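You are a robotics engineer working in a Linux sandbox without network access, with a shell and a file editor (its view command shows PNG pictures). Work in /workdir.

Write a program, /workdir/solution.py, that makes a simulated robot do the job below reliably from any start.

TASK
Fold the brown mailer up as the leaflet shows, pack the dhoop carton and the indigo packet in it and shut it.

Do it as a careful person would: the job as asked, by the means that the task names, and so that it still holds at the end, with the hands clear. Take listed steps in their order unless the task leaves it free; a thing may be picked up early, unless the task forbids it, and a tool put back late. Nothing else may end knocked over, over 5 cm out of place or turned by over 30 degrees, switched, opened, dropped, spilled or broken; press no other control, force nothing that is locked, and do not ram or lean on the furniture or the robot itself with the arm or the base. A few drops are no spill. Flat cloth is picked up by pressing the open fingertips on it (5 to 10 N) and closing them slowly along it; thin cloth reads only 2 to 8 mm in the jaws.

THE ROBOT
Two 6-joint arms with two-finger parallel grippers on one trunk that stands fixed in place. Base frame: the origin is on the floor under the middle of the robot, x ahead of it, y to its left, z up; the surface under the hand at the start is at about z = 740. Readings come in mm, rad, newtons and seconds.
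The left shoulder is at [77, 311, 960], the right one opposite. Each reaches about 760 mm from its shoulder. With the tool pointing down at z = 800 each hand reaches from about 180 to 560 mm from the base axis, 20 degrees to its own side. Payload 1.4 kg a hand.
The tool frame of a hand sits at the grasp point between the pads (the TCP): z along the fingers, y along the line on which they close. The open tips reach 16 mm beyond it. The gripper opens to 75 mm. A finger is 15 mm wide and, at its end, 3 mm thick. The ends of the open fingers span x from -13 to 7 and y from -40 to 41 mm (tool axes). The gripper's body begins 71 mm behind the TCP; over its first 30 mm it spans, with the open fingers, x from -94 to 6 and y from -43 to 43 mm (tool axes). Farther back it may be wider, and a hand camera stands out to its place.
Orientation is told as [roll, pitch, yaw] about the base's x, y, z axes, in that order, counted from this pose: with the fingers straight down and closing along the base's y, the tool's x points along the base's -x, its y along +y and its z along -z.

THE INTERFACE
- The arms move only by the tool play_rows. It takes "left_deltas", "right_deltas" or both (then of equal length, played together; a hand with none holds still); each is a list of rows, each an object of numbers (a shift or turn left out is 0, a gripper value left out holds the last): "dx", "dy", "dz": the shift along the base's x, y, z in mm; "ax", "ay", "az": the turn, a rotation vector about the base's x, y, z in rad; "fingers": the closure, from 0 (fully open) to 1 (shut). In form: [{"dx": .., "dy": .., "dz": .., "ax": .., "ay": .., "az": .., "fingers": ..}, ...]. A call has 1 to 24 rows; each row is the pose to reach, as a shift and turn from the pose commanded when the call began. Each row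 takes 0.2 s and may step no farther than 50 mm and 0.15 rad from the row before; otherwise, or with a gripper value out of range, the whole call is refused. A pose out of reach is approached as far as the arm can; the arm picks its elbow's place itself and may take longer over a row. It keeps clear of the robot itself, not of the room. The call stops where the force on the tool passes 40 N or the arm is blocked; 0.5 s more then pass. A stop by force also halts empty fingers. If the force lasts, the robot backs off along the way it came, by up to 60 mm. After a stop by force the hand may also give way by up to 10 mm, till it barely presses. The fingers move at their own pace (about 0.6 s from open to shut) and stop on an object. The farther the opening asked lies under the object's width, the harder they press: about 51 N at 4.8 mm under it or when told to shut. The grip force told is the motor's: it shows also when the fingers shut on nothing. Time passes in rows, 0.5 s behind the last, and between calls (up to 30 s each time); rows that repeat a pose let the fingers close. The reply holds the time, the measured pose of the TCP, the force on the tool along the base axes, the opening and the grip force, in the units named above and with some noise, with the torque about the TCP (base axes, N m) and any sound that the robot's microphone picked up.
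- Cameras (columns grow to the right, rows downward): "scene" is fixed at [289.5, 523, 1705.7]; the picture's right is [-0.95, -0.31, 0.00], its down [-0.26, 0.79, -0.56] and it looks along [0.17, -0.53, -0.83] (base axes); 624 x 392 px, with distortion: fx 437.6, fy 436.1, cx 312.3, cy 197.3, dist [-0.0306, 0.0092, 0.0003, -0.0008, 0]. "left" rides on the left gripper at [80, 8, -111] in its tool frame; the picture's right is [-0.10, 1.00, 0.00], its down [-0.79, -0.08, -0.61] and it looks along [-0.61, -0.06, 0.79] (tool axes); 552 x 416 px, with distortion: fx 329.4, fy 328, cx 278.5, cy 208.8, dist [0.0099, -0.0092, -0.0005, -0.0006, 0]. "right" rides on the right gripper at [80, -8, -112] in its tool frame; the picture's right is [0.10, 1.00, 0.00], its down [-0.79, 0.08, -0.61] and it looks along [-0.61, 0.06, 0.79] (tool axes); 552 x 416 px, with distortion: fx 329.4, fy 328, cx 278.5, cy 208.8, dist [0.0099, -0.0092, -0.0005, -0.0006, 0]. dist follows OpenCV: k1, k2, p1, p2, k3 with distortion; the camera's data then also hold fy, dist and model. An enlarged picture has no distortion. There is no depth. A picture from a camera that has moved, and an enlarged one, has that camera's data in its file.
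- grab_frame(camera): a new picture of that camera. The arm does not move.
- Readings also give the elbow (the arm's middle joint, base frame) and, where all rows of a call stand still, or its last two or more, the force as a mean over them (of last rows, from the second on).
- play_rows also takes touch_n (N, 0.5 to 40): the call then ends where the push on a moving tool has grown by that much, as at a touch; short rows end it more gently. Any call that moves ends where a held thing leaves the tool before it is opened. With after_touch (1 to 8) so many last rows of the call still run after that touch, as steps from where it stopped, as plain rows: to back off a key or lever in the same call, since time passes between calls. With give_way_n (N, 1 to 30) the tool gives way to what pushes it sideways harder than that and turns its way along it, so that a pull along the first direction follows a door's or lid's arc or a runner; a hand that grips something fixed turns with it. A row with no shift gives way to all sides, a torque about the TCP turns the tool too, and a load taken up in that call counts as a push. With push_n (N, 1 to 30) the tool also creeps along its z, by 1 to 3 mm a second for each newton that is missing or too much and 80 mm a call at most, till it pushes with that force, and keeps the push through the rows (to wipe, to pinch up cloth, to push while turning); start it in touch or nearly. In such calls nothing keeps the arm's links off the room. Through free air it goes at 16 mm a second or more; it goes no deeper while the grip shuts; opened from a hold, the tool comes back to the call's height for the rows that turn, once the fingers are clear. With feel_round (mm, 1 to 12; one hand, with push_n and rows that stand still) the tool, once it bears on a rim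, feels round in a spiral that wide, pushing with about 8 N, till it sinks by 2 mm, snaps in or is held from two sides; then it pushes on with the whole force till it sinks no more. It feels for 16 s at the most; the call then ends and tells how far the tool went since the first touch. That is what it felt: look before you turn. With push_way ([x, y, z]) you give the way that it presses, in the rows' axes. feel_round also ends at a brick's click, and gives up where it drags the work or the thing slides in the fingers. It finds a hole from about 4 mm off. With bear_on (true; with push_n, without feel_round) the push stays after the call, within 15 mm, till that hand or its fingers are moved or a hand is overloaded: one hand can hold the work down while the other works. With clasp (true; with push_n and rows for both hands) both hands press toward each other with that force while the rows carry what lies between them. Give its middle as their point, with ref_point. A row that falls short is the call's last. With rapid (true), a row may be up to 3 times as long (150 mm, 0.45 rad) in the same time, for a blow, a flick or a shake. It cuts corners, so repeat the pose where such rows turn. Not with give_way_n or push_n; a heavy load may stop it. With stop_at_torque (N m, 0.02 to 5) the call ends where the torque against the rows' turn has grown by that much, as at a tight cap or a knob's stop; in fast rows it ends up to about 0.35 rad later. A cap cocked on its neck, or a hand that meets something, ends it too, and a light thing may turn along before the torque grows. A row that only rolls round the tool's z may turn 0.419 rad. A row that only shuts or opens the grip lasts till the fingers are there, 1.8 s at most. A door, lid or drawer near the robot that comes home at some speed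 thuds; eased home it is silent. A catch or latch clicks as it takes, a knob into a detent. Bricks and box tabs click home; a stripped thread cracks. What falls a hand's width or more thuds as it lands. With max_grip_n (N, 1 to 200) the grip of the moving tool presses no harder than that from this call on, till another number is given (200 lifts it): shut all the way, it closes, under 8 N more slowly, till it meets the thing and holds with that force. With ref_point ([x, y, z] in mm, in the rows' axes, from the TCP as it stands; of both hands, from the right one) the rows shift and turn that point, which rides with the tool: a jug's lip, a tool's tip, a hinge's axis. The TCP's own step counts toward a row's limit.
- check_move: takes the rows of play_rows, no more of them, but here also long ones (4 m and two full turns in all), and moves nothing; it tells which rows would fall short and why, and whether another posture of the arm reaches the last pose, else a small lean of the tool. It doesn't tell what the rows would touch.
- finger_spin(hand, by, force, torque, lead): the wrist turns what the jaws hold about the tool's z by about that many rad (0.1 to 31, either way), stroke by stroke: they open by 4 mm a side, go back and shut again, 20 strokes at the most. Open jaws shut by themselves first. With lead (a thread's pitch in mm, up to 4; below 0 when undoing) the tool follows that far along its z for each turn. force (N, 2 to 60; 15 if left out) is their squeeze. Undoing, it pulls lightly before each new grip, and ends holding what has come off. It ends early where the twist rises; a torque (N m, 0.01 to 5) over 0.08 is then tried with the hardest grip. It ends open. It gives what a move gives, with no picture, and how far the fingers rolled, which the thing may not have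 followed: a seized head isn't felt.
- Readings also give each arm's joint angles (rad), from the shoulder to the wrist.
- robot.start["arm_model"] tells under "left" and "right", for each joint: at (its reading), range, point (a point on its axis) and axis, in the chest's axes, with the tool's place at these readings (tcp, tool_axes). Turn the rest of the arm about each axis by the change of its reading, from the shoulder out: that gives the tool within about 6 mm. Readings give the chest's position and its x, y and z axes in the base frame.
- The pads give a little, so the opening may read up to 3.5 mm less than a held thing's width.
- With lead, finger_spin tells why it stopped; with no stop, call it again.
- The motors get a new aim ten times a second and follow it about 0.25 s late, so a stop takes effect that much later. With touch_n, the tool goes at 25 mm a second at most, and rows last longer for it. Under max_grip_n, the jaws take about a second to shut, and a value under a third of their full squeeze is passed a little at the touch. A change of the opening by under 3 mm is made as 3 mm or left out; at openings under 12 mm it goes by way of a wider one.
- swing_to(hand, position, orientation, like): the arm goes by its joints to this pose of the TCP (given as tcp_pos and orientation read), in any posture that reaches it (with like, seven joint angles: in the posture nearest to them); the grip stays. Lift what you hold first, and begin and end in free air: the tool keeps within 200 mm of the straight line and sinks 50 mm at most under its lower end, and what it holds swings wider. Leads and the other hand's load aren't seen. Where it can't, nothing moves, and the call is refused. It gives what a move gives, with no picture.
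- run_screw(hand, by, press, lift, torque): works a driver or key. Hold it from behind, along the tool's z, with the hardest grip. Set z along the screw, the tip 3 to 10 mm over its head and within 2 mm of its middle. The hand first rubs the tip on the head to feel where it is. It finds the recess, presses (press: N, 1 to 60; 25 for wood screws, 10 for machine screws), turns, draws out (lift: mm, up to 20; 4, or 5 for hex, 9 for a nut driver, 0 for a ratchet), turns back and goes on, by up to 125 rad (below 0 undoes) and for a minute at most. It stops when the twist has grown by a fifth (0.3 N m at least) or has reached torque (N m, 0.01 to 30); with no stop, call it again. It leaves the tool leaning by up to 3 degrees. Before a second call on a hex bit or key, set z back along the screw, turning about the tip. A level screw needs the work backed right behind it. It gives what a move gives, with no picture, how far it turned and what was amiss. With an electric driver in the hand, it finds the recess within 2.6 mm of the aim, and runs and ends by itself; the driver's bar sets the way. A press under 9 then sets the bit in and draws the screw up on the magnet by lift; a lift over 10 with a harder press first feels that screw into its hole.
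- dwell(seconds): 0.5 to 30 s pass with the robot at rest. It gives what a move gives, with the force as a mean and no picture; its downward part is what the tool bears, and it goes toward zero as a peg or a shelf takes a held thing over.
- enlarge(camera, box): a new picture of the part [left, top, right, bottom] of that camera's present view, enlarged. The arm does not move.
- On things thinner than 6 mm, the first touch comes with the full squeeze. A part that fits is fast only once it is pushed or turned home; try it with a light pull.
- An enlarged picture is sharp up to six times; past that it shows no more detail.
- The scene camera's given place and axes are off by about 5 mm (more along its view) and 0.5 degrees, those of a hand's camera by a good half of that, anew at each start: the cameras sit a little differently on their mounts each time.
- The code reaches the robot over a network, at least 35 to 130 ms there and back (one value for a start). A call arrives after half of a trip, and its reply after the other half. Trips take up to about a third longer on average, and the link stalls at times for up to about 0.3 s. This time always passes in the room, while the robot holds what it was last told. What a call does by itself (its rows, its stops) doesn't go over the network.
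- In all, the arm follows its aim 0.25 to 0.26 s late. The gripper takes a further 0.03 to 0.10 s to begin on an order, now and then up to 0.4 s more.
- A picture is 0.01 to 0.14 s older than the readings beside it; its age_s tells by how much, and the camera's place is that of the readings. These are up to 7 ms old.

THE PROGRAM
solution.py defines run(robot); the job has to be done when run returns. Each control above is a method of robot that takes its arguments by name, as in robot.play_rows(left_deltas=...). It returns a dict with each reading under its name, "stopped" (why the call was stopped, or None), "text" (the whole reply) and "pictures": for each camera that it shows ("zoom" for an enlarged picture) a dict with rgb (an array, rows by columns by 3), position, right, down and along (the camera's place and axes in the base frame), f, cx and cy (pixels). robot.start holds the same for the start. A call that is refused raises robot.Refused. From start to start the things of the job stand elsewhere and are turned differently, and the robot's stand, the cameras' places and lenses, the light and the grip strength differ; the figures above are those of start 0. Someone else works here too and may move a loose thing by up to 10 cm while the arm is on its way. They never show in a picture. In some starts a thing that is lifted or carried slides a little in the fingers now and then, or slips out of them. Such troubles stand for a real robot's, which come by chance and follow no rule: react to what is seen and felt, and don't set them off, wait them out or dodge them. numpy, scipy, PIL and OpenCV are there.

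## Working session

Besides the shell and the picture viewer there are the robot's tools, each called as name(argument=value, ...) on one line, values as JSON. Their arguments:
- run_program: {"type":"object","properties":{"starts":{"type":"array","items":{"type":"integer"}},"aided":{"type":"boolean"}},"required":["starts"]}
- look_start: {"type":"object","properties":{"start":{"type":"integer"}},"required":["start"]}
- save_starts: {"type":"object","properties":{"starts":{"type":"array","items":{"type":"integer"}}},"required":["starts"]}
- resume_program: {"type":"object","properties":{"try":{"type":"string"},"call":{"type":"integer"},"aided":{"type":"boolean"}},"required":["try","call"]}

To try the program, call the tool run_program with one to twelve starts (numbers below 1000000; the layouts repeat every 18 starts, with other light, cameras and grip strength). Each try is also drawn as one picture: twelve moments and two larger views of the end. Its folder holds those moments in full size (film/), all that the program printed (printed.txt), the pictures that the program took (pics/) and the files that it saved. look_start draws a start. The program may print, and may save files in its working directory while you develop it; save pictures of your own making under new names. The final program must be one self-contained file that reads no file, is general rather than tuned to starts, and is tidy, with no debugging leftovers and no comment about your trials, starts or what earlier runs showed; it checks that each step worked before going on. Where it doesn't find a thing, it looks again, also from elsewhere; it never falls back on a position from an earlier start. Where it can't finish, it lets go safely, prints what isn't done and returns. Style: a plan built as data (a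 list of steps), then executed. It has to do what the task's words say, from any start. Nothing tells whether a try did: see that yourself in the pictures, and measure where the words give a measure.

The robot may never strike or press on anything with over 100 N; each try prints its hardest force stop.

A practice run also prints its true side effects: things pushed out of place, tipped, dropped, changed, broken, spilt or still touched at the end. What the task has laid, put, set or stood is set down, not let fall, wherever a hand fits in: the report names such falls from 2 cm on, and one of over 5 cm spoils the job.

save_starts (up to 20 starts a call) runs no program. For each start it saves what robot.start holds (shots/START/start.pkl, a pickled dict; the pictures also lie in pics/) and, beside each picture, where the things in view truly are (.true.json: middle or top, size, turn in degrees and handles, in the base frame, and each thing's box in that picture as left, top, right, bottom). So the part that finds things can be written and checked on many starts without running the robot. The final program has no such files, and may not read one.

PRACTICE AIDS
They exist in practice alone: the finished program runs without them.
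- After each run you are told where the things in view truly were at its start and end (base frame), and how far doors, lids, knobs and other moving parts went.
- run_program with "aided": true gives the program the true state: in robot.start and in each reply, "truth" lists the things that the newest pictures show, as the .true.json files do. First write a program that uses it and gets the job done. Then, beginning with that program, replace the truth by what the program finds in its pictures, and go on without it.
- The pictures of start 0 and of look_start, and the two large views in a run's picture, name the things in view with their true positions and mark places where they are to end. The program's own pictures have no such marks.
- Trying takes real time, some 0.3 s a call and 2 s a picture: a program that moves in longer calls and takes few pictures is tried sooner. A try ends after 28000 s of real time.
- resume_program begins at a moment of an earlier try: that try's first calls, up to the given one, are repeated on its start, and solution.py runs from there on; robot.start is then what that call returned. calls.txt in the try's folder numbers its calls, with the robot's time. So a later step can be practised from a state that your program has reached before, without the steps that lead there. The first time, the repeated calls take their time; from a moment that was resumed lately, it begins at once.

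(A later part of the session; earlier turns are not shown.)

```bash
cd /workdir && cat src/h_walls.py
```

```text
# ---------------------------------------------------------------------------------------------------
# Steps: the front and back walls and their ears
# ---------------------------------------------------------------------------------------------------

SETTING_TIME = 13    # seconds for which a crease is held


def placed(job, x, **changes):
    """The mailer square to the robot and as near to `x` as the free part of the table allows.
    The leaflet's stand leans back, so raised panels may reach farther."""
    box = job.box.but(x=0, y=job.lane, yaw=0, z=0, roll=0, pitch=0).but(**changes)
    nearest = job.room[0] + 35 + FLOOR_U * np.interp(box['pitch'], (0, 25), (1, -1))
    reach = ((box.outline() - TABLE * Z) @ (1, 0, -0.5)).max()
    return box.but(x=max(nearest, min(x, job.room[1] + 15 - reach)))


def cramped(job):
    """From 0 to 1: how near to the shelf the flat blank has to lie."""
    return np.interp(placed(job, 340, back=0, lid=0)['x'], (290, 340), (1, 0))


def hold_for_tipping(job, sides):
    job.hold_flaps(sides, tilt=15 - 6 * cramped(job))


def way_between(box, place):
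    return [box.but(**{name: box[name] + (place[name] - box[name]) * share for name in ('x', 'y', 'yaw')})
            for share in np.linspace(0, 1, 5)]


def lies_at(box, place, within):
    return np.hypot(box['x'] - place['x'], box['y'] - place['y']) < within and abs(box['yaw']) < within / 3


def keep_at(job, place, within=21):
    """Takes the mailer to a place, if it has strayed from there, with the hands that hold it."""
    if not lies_at(job.box, place, within):
        job.carry(way_between(job.box, place)[1:], down=1, step=12)
        job.look_over()


def raise_side_flaps(job):
    """Squeezes the blank between two fingertips, so that its side flaps rise and can be gripped.
    The lowest corner of each fingertip leads, since it has only the card's edge to bear on."""
    hands, root, top = job.hands, 161, 66
    length, first_lean = END_V - root, (5, 10, 0)[job.attempt % 3]

    def tip(side, ahead, out, height, lean=first_lean, inward=0, down=0):
        sign, leading = SIDES[side], np.sign(ahead)
        return over(job.box, (0, sign * out, height), hand_turn(side, lean, ahead, 12 * leading), WIDEST,
                    (0, -sign * inward, -down), (5 * leading, 38 * sign, TIP))

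    def tips(path):
        return {side: [tip(side, aheads[side], *each) for each in path] for side in SIDES}

    def on_arc(angle, tangential=3.3):
        slant, lean = 0.4 * angle, min(first_lean + angle / 2, 15 + angle / 5)
        force = min(9, tangential / sin(angle - slant))
        return root + length * cos(angle), length * sin(angle), lean, force * cos(slant), force * sin(slant)

    job.look_over()
    hover, beside, away = (END_V + 14, 80), (END_V + 14, 8), (END_V + 15, 110, 20)
    aheads = {side: hands.arms[side].easiest((10, -10, 20, -20), lambda ahead: [
        tip(side, ahead, *each) for each in (beside, on_arc(top), away)]) for side in SIDES}
    hands.travel({side: tip(side, aheads[side], *hover) for side in SIDES})
    job.look()
    hands.move(tips([hover, beside]), rest=0)
    hands.move(tips([(out, 0, first_lean, inward, 4) for out, inward in ((END_V + 12, 0), (END_V, 2), (END_V, 8))]), step=8)
    hands.move(tips([on_arc(angle) for angle in np.linspace(0, top, 8)[1:]]), step=12, rest=3)
    hands.move(tips([on_arc(50, 0), on_arc(30, 0), (END_V + 15, 45, 20), away]), step=20)
    job.look_over(job.box.but(left_inner=25, right_inner=25), left_inner=15, right_inner=15)


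def side_flaps_raised(job, least=14):
    return all(job.box[f'{side}_top'] + job.box[f'{side}_inner'] > least for side in SIDES)


def bring_to_place(job):
    if job.attempt and not side_flaps_raised(job, 17):
        raise_side_flaps(job)
    job.hold_flaps(SIDES)
    job.carry(way_between(job.box, placed(job, 340))[1:], step=15)
    job.let_flaps_go(SIDES)
    job.look_over()


def at_work_place(job):
    return lies_at(job.box, placed(job, 340), 30) and side_flaps_raised(job, 23)


def crease_back_wall(job):
    """Tips the floor up about the back crease, while the table keeps the back wall and the lid down."""
    x = 340 - 45 * cramped(job)
    hold_for_tipping(job, SIDES)
    job.carry([placed(job, x - 1.6 * angle, pitch=angle, back=angle) for angle in np.linspace(0, 66, 8)], down=3)
    job.hands.wait(10)
    job.carry([placed(job, x - nearer, pitch=angle, back=angle) for nearer, angle in ((65, 56), (20, 52))], down=1.5)


def fold_front_wall(job):
    """The right hand offers the front wall to the left, which folds it till its ears meet the side walls."""
    hands = job.hands

    def by_wall(box, opening=0, down=0):
        return by_faces(box, 'front', (-FLOOR_U - 54, 36), (cos(36), -sin(36)), Y[:2], opening, down)

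    def tipped(front):
        pitch = max(0, (45 + 7 * cramped(job)) * (1 - front / 88))
        return placed(job, 338, front=front, pitch=pitch, back=max(pitch, 30))

    hold_for_tipping(job, ['right'])
    job.carry([tipped(job.box['front'])], down=1)
    job.let_flaps_go(['left'])
    hands.move({'left': [by_wall(job.box, 52).backed(70), by_wall(job.box, 52)]})
    hands.pinch(['left'])
    shapes = [tipped(front) for front in np.linspace(job.box['front'], 88, 5)]
    hands.move({'left': [by_wall(box, down=2.5) for box in shapes], 'right': [job.held(box, 'right', 2) for box in shapes]})
    box = job.box = shapes[-1]
    hands.move({'left': [by_wall(box.but(front=front), down=2.5) for front in (105, 125, 141)]})
    hands.wait(SETTING_TIME)
    hands.move({'left': [by_wall(box.but(front=front), down=1) for front in (120, 100, 84)]}, rest=0)
    hands.set_jaws(['left'], AJAR)
    hands.move({'left': [by_wall(box.but(front=84), AJAR).backed(70)]})
    job.look_over(box.but(front=82))


def fold_back_wall(job):
    """The left hand folds the back wall by the lid, which it also bends back out of the way."""
    hands = job.hands

    def by_wing(box, opening=0, back=0):
        aim = by_faces(box, 'left_wing', (180, 104 + back), (-cos(62), -sin(62)), (-1, 0), opening)
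        if opening:     # open jaws come in steeper than the lid stands, to keep the wrist off the table
            aim.turn = about(box.ground[:3, 1], min(0, box['back'] + box['lid'] - box['pitch'] - 77)) @ aim.turn
        return aim

    def shaped(back, lid, pitch=0):
        """`lid` counts from the table."""
        return placed(job, 385, back=back, lid=lid - back + pitch, pitch=pitch)

    def pressing(back, lid, down):
        box = shaped(back, lid)
        return by_wing(box).pushing(-down * Z, box.point('back', LID_U, 70, 0))

    hold_for_tipping(job, ['right'])
    back, tip = job.box['back'], min(0, job.box['back'] + job.box['lid'] - 68)
    job.carry([placed(job, 385)], step=12)
    hands.travel({'left': over(job.box, (0, 220, 220), hand_turn('left', 30, 0, -40), 71, contact=(0, 0, TIP))})
    job.carry([placed(job, 385, pitch=pitch) for pitch in (tip / 2, tip)], down=1, step=20)
    hands.move({'left': [by_wing(job.box, 71, back=62), by_wing(job.box, 71)]})
    hands.move({'left': [by_wing(job.box)]})
    hands.check_grip(['left'])
    shapes = [shaped(back + (max(back, 76) - back) * share, 68 + 16 * share, tip * (1 - share))
              for share in np.linspace(0, 1, 4)]
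    hands.move({'left': [replace(by_wing(box), force=-0.5 * Z) for box in shapes],
                'right': [job.held(box, 'right', 1) for box in shapes]})
    job.box = shapes[-1]
    job.let_flaps_go(['right'])
    hands.move({'left': [replace(by_wing(shaped(back, lid)), force=-down * Z)
                         for back, lid, down in ((90, 99, 1.5), (105, 113, 2.5), (120, 123, 3))]})
    hands.move({'left': [pressing(*each) for each in ((132, 130, 5), (141, 132, 9), (141, 120, 14), (141, 105, 15),
                                                      (141, 88, 15), (141, 70, 15))]}, step=15)
    hands.wait(SETTING_TIME)
    hands.move({'left': [pressing(*each) for each in ((141, 85, 8), (120, 75, 3), (100, 70, 1), (90, 70, 0))]})
    clear = by_wing(shaped(90, 70), WIDEST, back=70)
    hands.move({'left': [by_wing(shaped(90, 70), WIDEST)] * 2 + [clear, clear.shifted(vec(-50, 25, 70))]}, step=20)
    job.look_over(shaped(80, 44).but(left_back_ear=-8, right_back_ear=-8), others=[shaped(30, 75)])


def fold_ear(job, side, wall):
    """Swings an ear in by its faces, while the other hand holds the mailer."""
    hands, sign, ear = job.hands, SIDES[side], f'{side}_{wall}_ear'
    spot, along, across = {'back': ((FLOOR_U + 47, 126 * sign), (-cos(35), -sin(35) * sign), (0, sign)),
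                           'front': ((-FLOOR_U - 48, 126 * sign), (1, 0), (0, -sign))}[wall]

    def by_ear(angle, opening=0, upright=88):
        return by_faces(job.box.but(**{ear: angle, wall: upright}), ear, spot, along, across, opening)

    if OTHER[side] not in job.holds:
        job.hold_flaps([OTHER[side]])
        job.let_flaps_go([side])
        job.look_over()
    keep_at(job, placed(job, 385))
    first, resting = max(job.box[ear], 0 if wall == 'back' else 12), job.box[wall] + 3     # the wrist turns no farther
    meeting = replace(by_ear(first, 30 if wall == 'back' else 40, resting), point=by_ear(job.box[ear], 0, resting).point)
    hands.travel({side: meeting.backed(75)})
    hands.move({side: [meeting]}, step=25)
    hands.move({side: [by_ear(first)]})
    hands.check_grip([side])
    hands.move({side: [by_ear(angle) for angle in np.linspace(first, 146, 8)]})
    hands.wait(SETTING_TIME)
    hands.move({side: [by_ear(115), by_ear(88, upright=resting)]}, rest=0)
    hands.set_jaws([side], 30)
    hands.move({side: [by_ear(88, 30, resting).backed(70)]})
    job.look_over(job.box.but(**{ear: 86}))
```

```bash
cd /workdir && ./ev 118_start137 84 130 | cut -c1-220; ls runs/118_start137 runs/118_start137/pics | head -80
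```

```text
85 t137.7 l [296,188,826] F[0,-1,0] w38.0 g0 r [297,-291,824] F[0,1,1] w38.0 g0 
86 t139.4 l [298,148,772] F[1,1,1] w38.0 g0 r [299,-250,770] F[0,-1,1] w38.0 g0 
87 t141.4 l [298,134,781] F[0,1,1] w2.1 g52 r [299,-231,782] F[2,-1,4] w2.1 g52 
88 t145.2 l [271,132,810] F[-1,1,5] w2.1 g52 r [264,-233,797] F[-1,0,3] w2.1 g52 
89 t155.8 l [271,132,810] F[-1,0,5] w2.1 g52 r [264,-233,797] F[0,-1,2] w2.1 g52 
90 t157.3 l [335,131,812] F[1,1,1] w2.1 g52 r [329,-232,803] F[-3,-1,2] w2.1 g52 
91 t158.3 l [349,132,813] F[-2,0,1] w2.1 g52 r [344,-232,803] F[-2,1,1] w2.1 g52 
92 t159.7 l [338,150,801] F[2,0,-1] w38.1 g0 r [344,-232,803] F[-2,0,2] w2.1 g53 
93 t161.0 l [378,190,836] F[-7,-1,1] w38.1 g0 r [344,-232,803] F[-2,0,1] w2.1 g52 
94 t166.4 l [245,-10,870] F[-1,1,1] w52.1 g0 r [344,-233,803] F[-2,0,1] w2.1 g52 
95 t167.8 l [245,-11,870] F[-1,2,0] w2.2 g52 r [344,-233,803] F[-2,0,1] w2.1 g52 
96 t170.4 l [274,-11,794] F[-2,0,2] w2.2 g52 r [338,-234,782] F[-2,-2,4] w2.1 g52 
97 t172.9 l [321,-9,779] F[-5,3,2] w2.2 g53 r [342,-234,782] F[1,0,4] w2.1 g52 
98 t186.5 l [322,-9,778] F[-4,2,2] w2.2 g52 r [342,-234,782] F[0,0,4] w2.1 g52 
99 t188.8 l [277,-11,794] F[2,0,2] w2.2 g52 r [342,-234,782] F[0,-1,4] w2.1 g52 
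100 t190.0 l [274,-11,793] F[1,0,0] w36.2 g0 r [342,-234,782] F[0,0,2] w2.1 g52 
101 t191.2 l [270,25,852] F[0,-2,-1] w36.2 g0 r [342,-234,782] F[1,-1,4] w2.1 g52 
102 t195.4 l [308,49,951] F[-1,1,-1] w75.0 g0 r [342,-234,782] F[1,-1,2] w2.1 g52 
105 t197.5 l [308,49,951] F[-2,0,0] w75.0 g0 r [378,-230,783] F[-2,1,1] w2.1 g52 
106 t200.0 l [378,178,975] F[2,0,-1] w71.0 g0 r [378,-230,783] F[-1,0,1] w2.1 g52 
107 t202.1 l [378,178,975] F[0,0,-1] w71.0 g0 r [349,-224,817] F[1,-2,2] w2.1 g52 
108 t204.7 l [461,56,931] F[-4,0,-1] w71.0 g0 r [349,-225,818] F[-1,0,4] w2.1 g52 
109 t206.0 l [462,54,935] F[-10,-1,0] w2.3 g52 r [349,-225,818] F[0,-1,4] w2.1 g52 
110 t208.2 l [464,54,871] F[2,1,4] w2.3 g52 r [389,-226,785] F[-6,0,3] w2.1 g52 
111 t209.6 l [464,54,871] F[3,-2,2] w2.3 g52 r [385,-248,768] F[-2,1,1] w38.1 g0 
112 t211.1 l [464,54,871] F[3,0,1] w2.3 g52 r [385,-291,817] F[0,1,-2] w38.1 g0 
113 t213.1 l [390,53,862] F[0,0,6] w2.3 g52 r [385,-292,817] F[0,0,0] w38.1 g0 
114 t217.5 l [422,72,808] F[-1,-1,8] w2.3 g52 r [386,-292,817] F[1,0,0] w38.1 g0 
115 t231.0 l [422,72,808] F[0,-1,8] w2.3 g52 r [386,-292,818] F[0,1,0] w38.1 g0 
116 t233.0 l [461,55,864] F[2,0,1] w2.3 g52 r [386,-292,818] F[2,0,-1] w38.1 g0 
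117 t236.1 l [413,150,932] F[1,-1,1] w75.0 g0 r [386,-292,818] F[1,0,-1] w38.1 g0 
118 t240.2 l [355,50,951] F[0,0,0] w75.0 g0 r [353,-146,947] F[-1,-1,-2] w75.0 g0 
121 t242.5 l [356,50,952] F[-1,-1,0] w75.0 g0 r [353,-146,947] F[-1,0,-1] w75.0 g0 
122 t243.6 l [356,51,952] F[0,0,0] w75.0 g0 r [353,-146,947] F[-1,0,0] w75.0 g0 
123 t244.6 l [356,51,952] F[-1,1,0] w75.0 g0 r [354,-146,947] F[0,0,1] w75.0 g0 
124 t245.8 l [356,51,952] F[0,1,0] w75.0 g0 r [354,-146,947] F[-1,0,0] w75.0 g0 
125 t247.5 l [309,45,951] F[2,0,0] w75.0 g0 r [308,-150,949] F[1,0,0] w75.0 g0 
128 t254.5 l [309,45,950] F[2,-1,1] w75.0 g0 r [358,-298,818] F[1,0,1] w38.0 g0 
129 t256.2 l [309,45,950] F[2,0,1] w75.0 g0 r [355,-254,769] F[0,0,0] w38.0 g0 
130 t258.4 l [309,45,950] F[1,-1,0] w75.0 g0 r [357,-234,784] F[1,-2,4] w2.1 g52 
runs/118_start137:
calls.txt
events.pkl
film
film.png
item0040.pkl
item0048.pkl
item0060.pkl
item0062.pkl
log.txt
look0065.pkl
look0068.pkl
look0075.pkl
look0084.pkl
look0104.pkl
look0120.pkl
look0127.pkl
look0146.pkl
look0153.pkl
look0172.pkl
look0179.pkl
look0198.pkl
pics
printed.txt
solution.py
state.pkl

runs/118_start137/pics:
000_left.json
000_left.png
000_right.json
000_right.png
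000_scene.json
000_scene.png
002_left.json
002_left.png
005_left.json
005_left.png
007_left.json
007_left.png
009_left.json
009_left.png
012_left.json
012_left.png
014_left.json
014_left.png
017_left.json
017_left.png
019_left.json
019_left.png
022_left.json
022_left.png
026_right.json
026_right.png
028_right.json
028_right.png
031_right.json
031_right.png
033_right.json
033_right.png
036_right.json
036_right.png
038_right.json
038_right.png
041_right.json
041_right.png
043_right.json
043_right.png
046_right.json
046_right.png
050_left.json
050_left.png
052_left.json
052_left.png
054_left.json
054_left.png
057_left.json
057_left.png
059_left.json
059_left.png
```

```bash
cd /workdir && cat src/b_arms.py
```

```text
# ---------------------------------------------------------------------------------------------------
# The arms
# ---------------------------------------------------------------------------------------------------

DOWN = np.diag([-1.0, 1.0, -1.0])
WIDEST = 75.0
TIP = 16.0
LINK_RADIUS = 36.0
CAMERA, GAZE = vec(80, 0, -111), vec(-0.44, 0, 0.9)      # in the tool frame
JOINTS = [0, 1, 3, 4, 5, 6]
JOINT_STIFFNESS = vec(70, 80, 80, 11, 9, 5)          # N m per rad
SHELF_FRONT, SHELF_TOP = 164.0, 862.0                # the plate that the shoulders stand on
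SHOULDER_RADIUS = 68.0
FINGER_SECTIONS = [(TIP, -6, 2), (0, -21, 6), (-20, -39, 14), (-40, -60, 25), (-56, -94, 30)]  # z, least x, depth


def hand_turn(side, lean=0, ahead=0, spin=0):
    """Fingers down, then spun, leant to the hand's own side, and pointed ahead."""
    sign = SIDES[side]
    return about(Y, -ahead) @ about(X, -sign * lean) @ about(Z, sign * spin) @ DOWN


def pointing(along, across):
    """The tool's turn with its z along one direction and its x toward another."""
    z = vec(*along) / np.linalg.norm(along)
    x = vec(*across) - z * (z @ across)
    x /= np.linalg.norm(x)
    return np.column_stack([x, np.cross(z, x), z])


def lookout(side, target, distance=340, lean=30, ahead=-10, spin=0):
    """The aim from which a hand's camera sees `target` well clear of the open fingers."""
    return Aim(target, hand_turn(side, lean, ahead, spin), WIDEST, contact=CAMERA + distance * GAZE)


def hand_parts(opening):
    """Corner points of the fingers' pieces, the palm, the motor and the camera, in the tool frame."""
    gap = opening / 2
    sections = [corners((x, 6), (gap, gap + depth), (z,)) for z, x, depth in FINGER_SECTIONS]
    fingers = [np.vstack(pair) * (1, sign, 1) for pair in zip(sections, sections[1:]) for sign in (1, -1)]
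    return fingers + [corners((-94, 6), (-45, 45), (-88, -58)), corners((-94, 6), (-gap - 30, gap + 30), (-68, -56)),
                      corners((-76, -13), (-31, 31), (-200, -88)), corners((-13, 93), (-20, 20), (-130, -106))]


@dataclass
class Aim:
    """A hand's goal: its `contact` point (tool frame) at `point`, pushing there with `force`."""
    point: np.ndarray
    turn: np.ndarray
    opening: float = None
    force: tuple = (0, 0, 0)
    contact: tuple = (0, 0, 0)

    @property
    def pose(self):
        return pose(self.turn, self.point - self.turn @ self.contact)

    def shifted(self, shift):
        return replace(self, point=self.point + shift)

    def backed(self, distance):
        return self.shifted(-distance * self.turn[:, 2])

    def pushing(self, force, at):
        """The same pose, with a force that acts at the point `at`."""
        return replace(self, point=at, force=force, contact=apply(np.linalg.inv(self.pose), at))


class Arm:
    """Kinematics of one arm. A posture is the true joint angles: the readings plus `offsets`."""

    def __init__(self, side, start):
        model = start['arm_model'][side]
        chest = pose(np.array(start['chest axes']).T, start['chest position'])
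        self.home = np.array(model['at'])[JOINTS]
        self.low, self.high = np.array(model['range'])[JOINTS].T
        self.points = apply(chest, model['point'])[JOINTS]
        self.axes = np.array(model['axis'])[JOINTS] @ chest[:3, :3].T
        self.axes /= np.linalg.norm(self.axes, axis=1, keepdims=True)
        self.tool = chest @ pose(Rotation.from_matrix(np.array(model['tool_axes']).T).as_matrix(), model['tcp'])
        self.offsets, self.base = np.zeros(6), np.eye(4)

    @cached_property
    def usual(self):
        return self.posture_for(Aim(vec(400, self.points[0, 1], TABLE + 190), DOWN))[0]

    def calibrated(self, offsets, miss):
        """The arm with errors in its joints' readings. In its usual posture they turn the hand,
        but displace it only by the small `miss`."""
        arm = copy(self)
        drift = difference(self.forward(self.usual + offsets), self.forward(self.usual))[:3]
        arm.offsets, arm.base = offsets, pose(point=miss - drift)
        arm.low, arm.high = self.low + offsets.clip(min=0), self.high + offsets.clip(max=0)
        return arm

    def chain(self, posture):
        """The tool's pose, and a point and the direction of each joint's axis."""
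        moved, points, axes = self.base, [], []
        for point, axis, angle in zip(self.points, self.axes, posture - self.home):
            points.append(apply(moved, point))
            axes.append(moved[:3, :3] @ axis)
            moved = moved @ swing(rotation(axis * angle), point)
        return moved @ self.tool, np.array(points), np.array(axes)

    def forward(self, posture):
        return self.chain(posture)[0]

    def jacobian(self, posture, point):
        _, points, axes = self.chain(posture)
        return np.vstack([np.cross(axes, point - points).T, axes.T])

    def inverse(self, target, posture, overrun=0):
        """The posture nearest to `target` that is found from a given one, and what it misses by.
        Where a joint is at its end, the tool's turn gives way more than its place."""
        weights, low, high = vec(1, 1, 1, 100, 100, 100), self.low - overrun, self.high + overrun
        for _ in range(60):
            reached = self.forward(posture)
            error = difference(target, reached) * weights
            slope = self.jacobian(posture, reached[:3, 3]) * weights[:, None]
            slope *= np.where(error @ slope > 0, posture < high, posture > low)
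            step = np.linalg.solve(slope.T @ slope + 25 * np.eye(6), slope.T @ error)
            if np.abs(step).max() < 5e-5:
                break
            posture = np.clip(posture + step * min(1, 0.4 / np.abs(step).max()), low, high)
        return posture, np.linalg.norm(error)

    def posture_read(self, tool, joints):
        """The posture in which the tool's pose and the joints read as given."""
        return self.inverse(self.base @ tool, joints, overrun=0.3)[0] + self.offsets

    def posture_for(self, aim):
        x, y, _ = aim.pose[:3, 3] - self.points[0]
        for roll in (0, -1.5, 1.5):
            posture, miss = self.inverse(aim.pose, vec(np.arctan2(y, x), 0.5, 1.5, 1, 1.57, roll))
            if miss < 1:
                break
        return posture, miss

    def forearm(self, posture):
        """Points along the middle of the links from the elbow to the wrist."""
        tool, joints, _ = self.chain(posture)
        wrist = apply(tool, (-45, 0, -166))
        return np.array([joints[2], joints[3], wrist + 1.5 * (joints[4] - wrist), wrist])

    def room(self, aim):
        """How easily an aim is taken: the least of its margins to the joints' ends, the shelf and the shoulder."""
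        posture, miss = self.posture_for(aim)
        if miss > 1:
            return -miss - 30
        hand = apply(aim.pose, np.vstack(hand_parts(WIDEST)))
        x, _, z = np.vstack([hand, self.forearm(posture) - LINK_RADIUS]).T
        return min(np.degrees(np.minimum(posture - self.low, self.high - posture)).min(),
                   np.maximum(x - SHELF_FRONT, z - SHELF_TOP).min() / 2,
                   (np.linalg.norm((hand - self.points[0])[:, :2], axis=1).min() - SHOULDER_RADIUS) / 2)

    def easiest(self, choices, aims):
        """The first choice whose aims are all easy to take, or else the least hard one."""
        rooms = []
        for choice in choices:
            rooms.append(min(map(self.room, aims(choice))))
            if rooms[-1] > 7:
                break
        return choices[np.argmax(rooms)]

    def command(self, posture, aim):
        """The pose to ask for: the soft joints must be aimed beyond the posture to give the force."""
        torques = self.jacobian(posture, aim.point)[:3].T @ aim.force / 1000
        return np.linalg.inv(self.base) @ self.forward(posture + torques / JOINT_STIFFNESS - self.offsets)


class Hands:
    """Plays aims on the robot and keeps its last readings."""

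    def __init__(self, robot):
        self.robot = robot
        self.arms = {side: Arm(side, robot.start) for side in SIDES}
        self.readings = robot.start
        self.commanded = {side: arm.tool for side, arm in self.arms.items()}
        self.unsure = set()
        self.clicks = 0

    def read_pose(self, side):
        turn = Rotation.from_euler('xyz', self.readings[f'{side}_orientation']).as_matrix() @ DOWN
        return pose(turn, self.readings[f'{side}_tcp_pos'])

    def joints(self, side):
        return np.array(self.readings[f'{side}_joint angles'])[JOINTS]

    def posture(self, side):
        return self.arms[side].posture_read(self.read_pose(side), self.joints(side))

    def tool(self, side):
        """Where the tool truly is."""
        return self.arms[side].forward(self.posture(side))

    def here(self, side, opening=None):
        tool = self.tool(side)
        return Aim(tool[:3, 3], tool[:3, :3], opening)

    def opening(self, side):
        return self.readings[f'{side}_width']

    def force(self, side):
        return np.linalg.norm(self.readings[f'{side}_ft_force'])

    def parts(self, side):
        """Corner points of the pieces of a hand and of its forearm, in the base frame."""
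        tool = self.tool(side)
        ends = self.arms[side].forearm(self.posture(side))[:, None] + LINK_RADIUS * corners(*[(-1, 1)] * 3)
        return ([apply(tool, part) for part in hand_parts(self.opening(side))]
                + [np.vstack(pair) for pair in zip(ends, ends[1:])])

    def wait(self, seconds):
        self.take(self.robot.dwell(seconds=seconds))

    def take(self, reply):
        self.readings = reply
        self.clicks += sum(line.count('click') for line in reply['text'].splitlines() if line.startswith('heard'))
        return reply

    def set_jaws(self, sides, opening, grip=200, rest=1):
        """The jerk of the jaws on the card can count as a knock, which takes the push off both hands.
        It is then put on again, once."""
        poses = dict(self.commanded)
        work_jaws = partial(self.play, {side: [(poses[side], opening)] for side in sides}, 45, rest, max_grip_n=grip)
        try:
            work_jaws()
        except Trouble:
            self.play({side: [(poses[side], None)] for side in SIDES}, 4, 2)
            work_jaws()

    def release(self, side, opening):
        """Takes the push off a hand, so that it doesn't jump, and opens it."""
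        self.move({side: [self.here(side)]}, step=10)
        self.set_jaws([side], opening, rest=2)

    def pinch(self, sides, least=1.0, most=4.5, grip=200):
        """Shuts the jaws and makes sure that something of the right thickness is between them."""
        self.set_jaws(sides, 0, grip, rest=1 if grip > 50 else 8)
        self.check_grip(sides, least, most)

    def pinch_lightly(self, side):
        """Thin card is first met with the full squeeze, which doesn't always ease off again."""
        for _ in range(5):
            self.set_jaws([side], 0, grip=4, rest=14)
            self.check_grip([side])
            if self.readings[f'{side}_grip_force'] < 10:
                break
            self.set_jaws([side], 14, rest=2)

    def check_grip(self, sides, least=1.0, most=4.5):
        for side in sides:
            if not least < self.opening(side) < most:
                raise Trouble(f'the {side} hand holds {self.opening(side)} mm')

    def move(self, paths, step=40, rest=1, **options):
        """Takes each hand straight from aim to aim, `step` mm a row, and rests at the last."""
        stations = {}
        for side, aims in paths.items():
            arm, posture = self.arms[side], self.posture(side)
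            stations[side] = []
            for aim in aims:
                source = arm.forward(posture)
                twist = difference(aim.pose, source)
                for share in np.linspace(0, 1, 2 + int(np.linalg.norm(twist[3:]) / 0.3))[1:]:
                    posture, _ = arm.inverse(nudged(source, twist * share), posture)
                stations[side].append((arm.command(posture, aim), aim.opening))
        self.play(stations, step, rest, **options)

    def insist(self, side, aim, axes=(1, 1, 1), within=2):
        """Aims on by what the hand still misses along some axes, to get through a resistance of unknown size."""
        for _ in range(4):
            miss = difference(aim.pose, self.tool(side)) * (*axes, 0, 0, 0)
            if np.linalg.norm(miss) > within:
                self.play({side: [(nudged(self.commanded[side], miss), None)]}, 4, 2)

    def travel(self, aims, rest=2):
        """Takes each hand to one aim through free air, joint by joint."""
        stations = {}
        for side, aim in aims.items():
            arm = self.arms[side]
            way = np.linspace(self.posture(side), arm.posture_for(aim)[0], 5)[1:]
            stations[side] = [(arm.command(posture, aim), aim.opening) for posture in way]
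        self.play(stations, 45, rest)
        for side in self.unsure & set(aims):
            self.unsure.remove(side)
            self.commanded[side] = self.read_pose(side)
            self.play({side: stations[side][-1:]}, 45, rest)

    def play(self, stations, step, rest, **options):
        """Takes the hands through commanded poses, each with an opening, in as many calls as it takes."""
        for _ in range(25):
            rows = {side: path + path[-1:] * rest for side, path in self.rows_through(stations, step).items()}
            done = self.play_once({side: path[:24] for side, path in rows.items()}, options)
            stations, step, rest = {side: path[done:] for side, path in rows.items()}, 45, 0
            if not all(stations.values()):
                return
        raise Trouble('the hands do not get on')

    def rows_through(self, stations, step):
        rows = {side: [(self.commanded[side], None)] for side in stations}
        for goals in zip(*stations.values()):
            twists = [difference(goal, rows[side][-1][0]) for side, (goal, _) in zip(stations, goals)]
            count = 1 + int(max(max(np.linalg.norm(t[:3]) / step, np.linalg.norm(t[3:]) / 0.13) for t in twists))
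            for side, twist, (_, opening) in zip(stations, twists, goals):
                source = rows[side][-1][0]
                rows[side] += [(nudged(source, twist * (k + 1) / count), opening) for k in range(count)]
        return {side: path[1:] for side, path in rows.items()}

    def play_once(self, rows, options):
        """Makes one call and keeps track of the commanded poses. Returns the number of rows that are done with."""
        leads = {side: difference(self.commanded[side], self.read_pose(side)) for side in rows}
        deltas = {f'{side}_deltas': [self.row(side, *goal) for goal in path] for side, path in rows.items()}
        reply = self.take(self.robot.play_rows(**deltas, **options))
        if reply['stopped']:
            self.commanded = {side: self.read_pose(side) for side in SIDES}
            self.unsure.clear()
            if 'left the tool' not in reply['stopped']:
                raise Trouble(reply['stopped'])
            return int(re.search(r'row (\d+)', reply['stopped'])[1]) - 1
        short = re.findall(r'(left|right) hand out of reach.*?row (\d+)(.*?)short by ([\d.]+) mm and ([\d.]+)', reply['text'])
        done = int(short[0][1]) if short else max(map(len, rows.values()))
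        before = self.commanded | {side: path[done - 2][0] for side, path in rows.items() if done > 1}
        self.commanded |= {side: path[done - 1][0] for side, path in rows.items()}
        for side, _, reason, distance, angle in short:
            self.unsure.add(side)
            if 'would meet' in reason:      # the arm has stopped on its way
                back = difference(before[side], self.commanded[side])
                length = np.linalg.norm(back[:3]) + 100 * np.linalg.norm(back[3:]) + 1e-6
                share = min(1, (float(distance) + 100 * float(angle)) / length)
                self.commanded[side] = nudged(self.commanded[side], back * share)
            else:
                self.commanded[side] = nudged(self.read_pose(side), leads.get(side, np.zeros(6)))
        for side, _, _, distance, _ in short:
            if float(distance) > 20:
                raise Trouble(f'the {side} hand could not get to its aim')
        return done

    def row(self, side, goal, opening):
        row = dict(zip(('dx', 'dy', 'dz', 'ax', 'ay', 'az'), difference(goal, self.commanded[side]).tolist()))
        if opening is not None:
            row['fingers'] = float(np.clip(1 - opening / WIDEST, 0, 1))
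        return row
```

```bash
cd /workdir && cat src/f_job.py src/z_plan.py
```

```text
# ---------------------------------------------------------------------------------------------------
# What the steps share
# ---------------------------------------------------------------------------------------------------

CAMERA_DOUBT = (1, 1, 1, 0.004, 0.004, 0.004)
AJAR = 36          # the opening with which a panel is met and left
FLAP_REST, FLAP_HELD = 34, 66


def over(box, point, turn, opening=None, force=(0, 0, 0), contact=(0, 0, 0)):
    """An aim that is given in the mailer's level frame."""
    axes = box.ground[:3, :3]
    return Aim(apply(box.ground, point), axes @ turn, opening, axes @ force, contact)


def by_faces(box, panel, spot, along, across, opening=0, down=0):
    """The aim that has a panel between the pads. The spot and the directions are those on the flat blank."""
    return Aim(box.point(panel, *spot), box.axes(panel) @ pointing((*along, 0), (*across, 0)), opening, -down * Z)


def by_side_flap(box, side, angle, opening=0, down=0, tilt=5):
    """The aim that has a side's inner wall between the pads, folded by `angle` from the outer wall."""
    sign = SIDES[side]
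    return by_faces(box.but(side, top=0, inner=angle), f'{side}_inner', (0, sign * (INNER_V + 42)),
                    (sin(tilt), -sign * cos(tilt)), (-1, 0), opening, down)


def way_to_flap(box, side, tilt):
    """Five aims: steep open jaws come in along a side flap, then shut as they lift it."""
    angle, flap = box[f'{side}_top'] + box[f'{side}_inner'], f'{side}_inner'
    meeting = replace(by_side_flap(box, side, 58, AJAR + 2, tilt=tilt),
                      point=by_side_flap(box, side, max(36, angle + 3)).point)
    outside = meeting.point + 50 * SIDES[side] * box.axes(flap)[:, 1]
    return [replace(meeting, point=outside + 25 * box.axes('floor')[:, 2]), replace(meeting, point=outside), meeting,
            by_side_flap(box, side, 58, tilt=tilt), by_side_flap(box, side, FLAP_HELD, down=2, tilt=tilt)]


class Eyes:
    """Turns the hand cameras' pictures into views."""

    def __init__(self, robot, hands):
        self.robot, self.hands = robot, hands
        self.told = {side: np.linalg.inv(arm.tool) @ camera_pose(robot.start['pictures'][side])
                     for side, arm in hands.arms.items()}
        self.mounts = dict(self.told)

    def view(self, side):
        picture = self.robot.grab_frame(camera=side)['pictures'][side]
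        arm = self.hands.arms[side]
        posture = arm.posture_read(camera_pose(picture) @ np.linalg.inv(self.told[side]), self.hands.joints(side))
        view = View(picture, arm.forward(posture) @ self.mounts[side],
                    self.hands.parts(side)[:-3] + self.hands.parts(OTHER[side]))
        view.joints = posture - arm.offsets
        return view


class Job:
    """What is known about the things, and the acts that several steps use."""

    def __init__(self, robot):
        self.hands = Hands(robot)
        self.eyes = Eyes(robot, self.hands)
        self.mishaps = Trouble, robot.Refused, ValueError      # the last from a fit that breaks down
        self.box = Shape.flat(x=400)
        self.room = None     # the least and the greatest x of the blank as found: so much of the table is free
        self.lane = None     # the y at which the mailer is folded
        self.holds = {}      # for each hand that holds the mailer, its pose in the frame of the floor
        self.latched = set()
        self.items = {}      # where each item was seen last
        self.cleared = set()     # the items that were seen to be out of the way
        self.load = None     # the item that is being carried, with the hand and the grasp
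        self.packed = []
        self.attempt = 0     # how often the present step has been tried before

    def look(self, expected=None, sides=SIDES, others=(), **doubts):
        """Fits the mailer to new pictures from where the hands are. `others` are further shapes that it may have."""
        expected = expected or self.box
        views = [self.eyes.view(side) for side in sides]
        doubts = dict(x=10, y=10, yaw=4) | {name: 8 for name in CREASES if expected[name]} | doubts
        fits = [self.fit(views, shape, shape, doubts) for shape in (expected, *others)]
        if all(fit.quality < 0.6 for fit in fits):
            doubts |= dict(x=100, y=100, yaw=30)
            fits.append(self.fit(views, scan_table(views, expected, 120), expected, doubts))
        fit = max(fits, key=lambda each: each.quality)
        if fit.quality < 0.4:
            raise Trouble('the mailer is not to be made out')
        self.box = fit.shape
        return fit

    @staticmethod
    def fit(views, start, expected, doubts):
        shape, _ = search_shape(views, start, expected, doubts, (16, 8, 4, 2))
        return fit_edges([copy(view) for view in views], shape, expected, doubts, CAMERA_DOUBT)

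    def look_over(self, expected=None, **options):
        """Takes the free hands up to where they see all of the mailer, and looks."""
        self.box = expected or self.box
        middle = apply(self.box.ground, (10, 0, 30))
        self.hands.travel({side: lookout(side, middle) for side in SIDES if side not in self.holds})
        return self.look(**options)

    def held(self, box, side, down=0):
        """The aim of a holding hand that has the mailer's floor where `box` has it."""
        tool = box.frame('floor') @ self.holds[side]
        return Aim(tool[:3, 3], tool[:3, :3], 0, -down * Z)

    def note_hold(self, side):
        self.holds[side] = np.linalg.inv(self.box.frame('floor')) @ self.hands.tool(side)

    def hold_flaps(self, sides, tilt=None):
        """Grips side flaps by their faces, which holds the whole mailer."""
        box, ways = self.box, {}
        for side in [side for side in sides if side not in self.holds]:
            tilts = [tilt] if tilt else (5, -10, 20, -20, 30, -30, 40)
            way = partial(way_to_flap, box, side)
            ways[side] = way(self.hands.arms[side].easiest(tilts, way))
        if not ways:
            return
        self.hands.travel({side: way[0] for side, way in ways.items()})
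        self.hands.move({side: way[1:3] for side, way in ways.items()}, step=25)
        self.hands.move({side: way[3:] for side, way in ways.items()}, step=8, rest=3)
        self.hands.check_grip(ways)
        for side, way in ways.items():
            self.holds[side] = np.linalg.inv(box.frame('floor')) @ way[-1].pose
            self.box = self.box.but(side, top=0, inner=FLAP_HELD)

    def let_flaps_go(self, sides):
        ways = {}
        for side in [side for side in sides if side in self.holds]:
            tilt = np.degrees(np.arcsin(self.holds.pop(side)[0, 2]))
            self.box = self.box.but(side, inner=FLAP_REST)
            ways[side] = way_to_flap(self.box, side, tilt)[::-1]
        if ways:
            self.hands.move({side: way[2:3] for side, way in ways.items()}, step=8)
            self.hands.move({side: way[3:] for side, way in ways.items()}, step=25, rest=0)

    def carry(self, shapes, down=0, step=40):
        """Takes the mailer through the given places with the hands that hold it."""
        openings = {side: self.hands.opening(side) for side in self.holds}
        self.hands.move({side: [self.held(box, side, down) for box in shapes] for side in self.holds}, step)
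        for side, opening in openings.items():
            self.hands.check_grip([side], opening / 2, opening + 3)
        self.box = shapes[-1]


# ---------------------------------------------------------------------------------------------------
# The plan
# ---------------------------------------------------------------------------------------------------

ATTEMPTS = 4


@dataclass
class Step:
    name: str
    act: Callable
    done: Callable
    halfway: tuple = ()      # folds with which a failed attempt may leave the mailer


def folded(crease, least):
    return lambda job: job.box[crease] > least


def latched(side):
    return lambda job: side in job.latched


def rocked():
    return [dict(back=30)] + [dict(back=angle, pitch=angle) for angle in (24, 28, 32)]


def half_rolled(side):
    return [dict(zip((f'{side}_outer', f'{side}_top', f'{side}_inner'), folds))
            for folds in ((40, 0, 34), (50, 35, 70), (50, 55, 40), (68, 35, 75), (88, 65, 112))]


def half_shut():
    return [dict(lid=lid, flap=flap, left_wing=103, right_wing=103)
            for lid, flap in ((-15, 0), (15, 0), (15, 60), (54, 0), (54, 60), (70, 100))]


def cleared(item):
    return lambda job: item in job.cleared


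def packed(item):
    return lambda job: item in job.packed


PLAN = [
    Step('find the blank', calibrate, lambda job: job.room is not None),
    *(Step(f'see that the {item.name} is out of the way', partial(clear_the_way, item=item), cleared(item))
      for item in (DHOOP, INDIGO)),
    Step('raise the side flaps', raise_side_flaps, side_flaps_raised),
    Step('bring the blank to the work place', bring_to_place, at_work_place),
    Step('crease the back wall', crease_back_wall, folded('back', 20), rocked()),
    Step('fold up the front wall', fold_front_wall, folded('front', 72), rocked()),
    Step('fold up the back wall', fold_back_wall, folded('back', 72),
         [dict(back=30, lid=0), dict(back=30, lid=45), dict(back=55, lid=0)]),
    *(Step(f'fold in the {side} {wall} ear', partial(fold_ear, side=side, wall=wall), folded(f'{side}_{wall}_ear', 76))
      for side in SIDES for wall in ('back', 'front')),
    *(Step(f'fold the {side} side wall', partial(fold_side, side=side), latched(side), half_rolled(side))
      for side in SIDES),
    Step('bring the mailer to the middle', bring_to_middle, in_the_middle),
    *(Step(f'pack the {item.name}', partial(pack, item=item), packed(item)) for item in (DHOOP, INDIGO)),
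    Step('fold the wings', fold_wings, folded('right_wing', 90),
         [dict(lid=-20, left_wing=left, right_wing=right) for left, right in ((0, 0), (103, 0), (103, 103))]),
    Step('shut the lid', shut_lid, folded('lid', 85), half_shut()),
]


def let_go(job):
    """Sets down what is carried. Then each hand, a holding one last, is eased, opened and drawn back and up."""
    hands, holding = job.hands, list(job.holds)
    job.holds.clear()
    with suppress(*job.mishaps):
        put_back(job)
    for side in [side for side in SIDES if side not in holding] + holding[::-1]:
        with suppress(*job.mishaps):
            hands.release(side, min(WIDEST, max(hands.opening(side) + 8, 24)))
        for _ in range(2):
            here = hands.here(side)
            if here.point[2] < TABLE + 165:
                with suppress(*job.mishaps):
                    hands.move({side: [here.backed(70), here.backed(70).shifted(100 * Z)]}, step=20)


def take_stock(job, step):
    let_go(job)
    if job.room is not None:
        box = job.box.but(pitch=0)
        job.look_over(box, others=[box.but(**folds) for folds in step.halfway], x=25, y=25, yaw=10,
                      **dict.fromkeys(CREASES, 20))


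def carry_out(job, step):
    for job.attempt in range(ATTEMPTS):
        try:
            if job.attempt:
                take_stock(job, step)
            if not step.done(job):
                step.act(job)
            if step.done(job):
                return True
            print(f'{step.name}: it did not work')
        except job.mishaps as trouble:
            print(f'{step.name}: {trouble}')
    return False


def run(robot):
    job = Job(robot)
    for index, step in enumerate(PLAN):
        if not carry_out(job, step):
            let_go(job)
            print('Not done:', '; '.join(each.name for each in PLAN[index:]))
            break
```

```bash
cd /workdir && ./short_log 113_start119 | sed -n 1,30p | cut -c1-200; ls runs | grep -E "start(119|65|137|47|29|11)$"; cat b | head -60
```

```text
== find the blank call 0 t=0 real 0
 cal 17 [2.8, 2.3, 1.6, 2.3, 1.8, 4.6, 1.5, 2.8, 2.2, 2.3, 1.7, 1.0, 1.7, 3.0, 2.5, 0.9, 1.7] {'left': [0.0, 0.4, 0.6, -0.9, 0.8, -0.1], 'right': [-0.
== see that the dhoop carton is out of the way call 38 t=65 real 88
 item 40 find_in_view dhoop 387,209 y-109 true [391.0, 204.0, 749.0] y-109.0 t0
 item 48 find_in_view dhoop 390,207 y70 true [391.0, 204.0, 749.0] y-109.0 t0
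 item 60 find_in_view dhoop 477,222 y71 true [479.0, 217.0, 749.0] y-109.0 t0
== see that the indigo packet is out of the way call 60 t=101 real 133
 item 62 find_in_view indig 534,-333 y179 true [533.0, -332.0, 751.0] y0.0 t0
== raise the side flaps call 62 t=103 real 136
 look 65 raise_side_flaps q0.95 err[0.0 -0.2 -0.1] 274,-99,-0 y15.2 
 look 68 raise_side_flaps q0.67 err[-0.3 -0.0 -0.2] 274,-99,-0 y15.2 
 look 75 raise_side_flaps q0.86 err[-0.4 0.2 -0.2] 272,-100,0 y16.2 li=28(+5) ri=25
== bring the blank to the work place call 75 t=123 real 167
 look 84 bring_to_place q0.88 err[-0.2 0.4 -0.2] 294,-51,0 y0.1 lt=2 li=31(+8) rt=3(-3) ri=29(+8)
== crease the back wall call 84 t=138 real 201
== fold up the front wall call 90 t=161 real 260
 look 104 fold_front_wall q0.69 err[-1.3 0.2 -0.3] 341,-54,-0 y-0.6 F=83 B=28 lt=2 li=32 rt=8(-8) ri=58(+11)
== fold up the back wall call 104 t=200 real 367
 look 120 fold_back_wall q0.86 err[-0.7 -1.1 -0.1] 390,-45,-0 y1.8 F=82 li=32(+8) ri=34
== fold in the left back ear call 120 t=246 real 476
 look 126 fold_ear q0.82 err[0.0 2.0 -0.1] 389,-46,-0 y2.5 F=82 B=78 rt=6(-6) ri=58(+3)
 look 137 fold_ear q0.82 err[-0.6 2.2 -0.4] 391,-45,-0 y2.2 F=82 B=80 rt=7(-7) ri=58
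== fold in the left front ear call 137 t=289 real 578
 look 148 fold_ear q0.85 err[-0.4 1.6 -0.5] 390,-45,-0 y2.2 F=83 B=79 rt=7(-7) ri=58(+3)
== fold in the right back ear call 148 t=322 real 665
 look 156 fold_ear q0.87 err[-1.0 -2.1 -0.1] 389,-44,-0 y2.3 F=83 B=79 lt=6(-6) li=59(+6)
 look 167 fold_ear q0.87 err[-0.8 -2.2 -0.1] 390,-45,-0 y2.4 F=83 B=80 lt=6(-6) li=58(+6)
== fold in the right front ear call 167 t=369 real 791
 look 178 fold_ear q0.83 err[-1.0 -1.3 -0.3] 388,-46,-0 y2.1 F=83 B=79 lt=7(-7) li=58(+7)
== fold the left side wall call 178 t=402 real 879
062_start11
088_start29
094_start47
100_start47
101_start47
102_start47
103_start65
113_start119
114_start119
118_start137
#!/usr/bin/env python3
"""./b [final] [runs/0xx:step words[@call]] [key=value ...] [+dev/x.py]  builds solution.py"""
import sys,glob,pickle,os,zlib,base64
os.chdir('/workdir'); src=''.join(open(f).read() for f in sorted(glob.glob('src/[a-z]_*.py'))).rstrip()+'\n'; opt={}; state=replay=None; extra=''
for a in sys.argv[1:]:
    if a[0]=='+': extra+=open(a[1:]).read()
    elif '=' in a: k,v=a.split('=',1); opt[k]=int(v) if v.isdigit() else v
    elif ':' in a:
        a,_,at=a.partition('@'); d,n=a.split(':'); d=glob.glob(d+'*')[0]; state=[m for k,m in pickle.load(open(d+'/state.pkl','rb')).items() if n in k][0]; call=state['calls']
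        if at:
            ev=[]; f=open(d+'/events.pkl','rb')
            while f.peek(1): ev.append(pickle.load(f))
            ev=[e for e in ev if call<e[0]<=int(at)]; call=ev[-1][0]; replay=base64.b64encode(zlib.compress(pickle.dumps(ev))).decode()
        print('resume',d,call,state['name'])
if 'final' not in sys.argv: src+=f'OPT={opt!r}\nSTATE={state!r}\nREPLAY={replay!r}\n'+open('dev/wrap.py').read()+extra
open('solution.py','w').write(src)
```

```bash
cd /workdir && cat runs/118_start137/log.txt | sed -n 1,60p | cut -c1-260
```

```text
== find the blank call 0 t=0 real 0
 cal 17 [2.6, 2.3, 1.9, 1.9, 2.2, 4.8, 1.4, 2.0, 1.7, 2.4, 1.7, 1.3, 1.7, 3.1, 2.6, 1.3, 1.8] {'left': [-0.1, 0.2, 0.7, -0.9, 0.7, -0.4], 'right': [-0.6, -0.0, 1.3, 1.3, -0.2, -1.4]} 274,-98,0 y15.1 p0 r0 
== see that the dhoop carton is out of the way call 38 t=64 real 71
 item 40 find_item/find_in_view dhoop 387,208 y70 true [391.0, 204.0, 749.0] y-109.0 t0
 item 48 pick_up/find_in_view dhoop 391,205 y70 true [391.0, 204.0, 749.0] y-109.0 t0
 item 60 find_item/find_in_view dhoop 478,206 y71 true [480.0, 202.0, 749.0] y-109.0 t0
== see that the indigo packet is out of the way call 60 t=98 real 104
 item 62 find_item/find_in_view indig 533,-333 y179 true [533.0, -332.0, 751.0] y0.0 t0
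== raise the side flaps call 62 t=100 real 106
 look 65 raise_side_flaps q0.94 n349 err[0.0 -0.5 -0.1] 274,-99,-0 y15.2 p0 r0 
 look 68 raise_side_flaps q0.67 n122 err[-0.2 -0.3 -0.1] 274,-99,-0 y15.2 p-0 r-0 
 look 75 raise_side_flaps q0.93 n345 err[-0.3 -0.1 -0.1] 273,-101,0 y15.9 p0 r-0 li=30(+5) ri=24
== bring the blank to the work place call 75 t=119 real 129
 look 84 bring_to_place q0.88 n342 err[-0.3 0.1 -0.4] 295,-48,0 y0.4 p-0 r0 lt=2 li=31(+7) rt=3(-3) ri=29(+8)
== crease the back wall call 84 t=135 real 152
== fold up the front wall call 90 t=157 real 201
 look 104 fold_front_wall q0.66 n186 err[0.4 0.6 0.0] 338,-53,0 y-0.7 p-0 r-0 F=83 B=28 lt=2 li=32 rt=9(-9) ri=58(+10)
== fold up the back wall call 104 t=195 real 284
 look 120 fold_back_wall q0.94 n554 err[1.4 0.1 -0.3] 338,-54,-0 y4.5 p0 r-0 F=82 L=32 lbe=1 li=32(+8)
!! fold up the back wall: it did not work
 look 127 take_stock q0.89 n480 err[-0.3 -0.2 -0.2] 338,-54,-0 y4.5 p0 r-0 F=82 L=32(-33) lo=0 lt=2 li=32 rw=1(-3)
 look 146 fold_back_wall q0.94 n605 err[1.0 -0.0 -0.3] 313,-42,-0 y1.1 p0 r-0 B=35 L=50 ri=30
!! fold up the back wall: it did not work
 look 153 take_stock q0.92 n650 err[0.4 0.3 -0.2] 313,-42,-0 y1.1 p-0 r0 F=81 L=50 lw=-0(-7) lt=2(+4) li=31(-6) rw=1(-5) ri=30
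 look 172 fold_back_wall q0.95 n698 err[0.8 0.0 -0.2] 328,-55,-0 y-1.6 p-0 r0 L=51 lw=-3(-3) li=31(-7) ri=32(+3)
!! fold up the back wall: it did not work
 look 179 take_stock q0.80 n523 err[-0.6 -0.1 -0.1] 328,-55,-0 y-1.6 p-0 r-0 F=81(+7) L=51(-8) lfe=-1(-5) lw=-3 li=31(-7) rt=2 ri=32
 look 198 fold_back_wall q0.95 n641 err[1.1 -0.6 -0.2] 333,-28,-0 y2.9 p0 r0 F=81 L=53 lfe=-1(-5) lw=-3 rt=2 ri=33
!! fold up the back wall: it did not work
!! Not done: fold up the back wall; fold in the left back ear; fold in the left front ear; fold in the right back ear; fold in the right front ear; fold the left side wall; fold the right side wall; bring the mailer to the middle; pack the dhoop carton; pack t
end real 647
```

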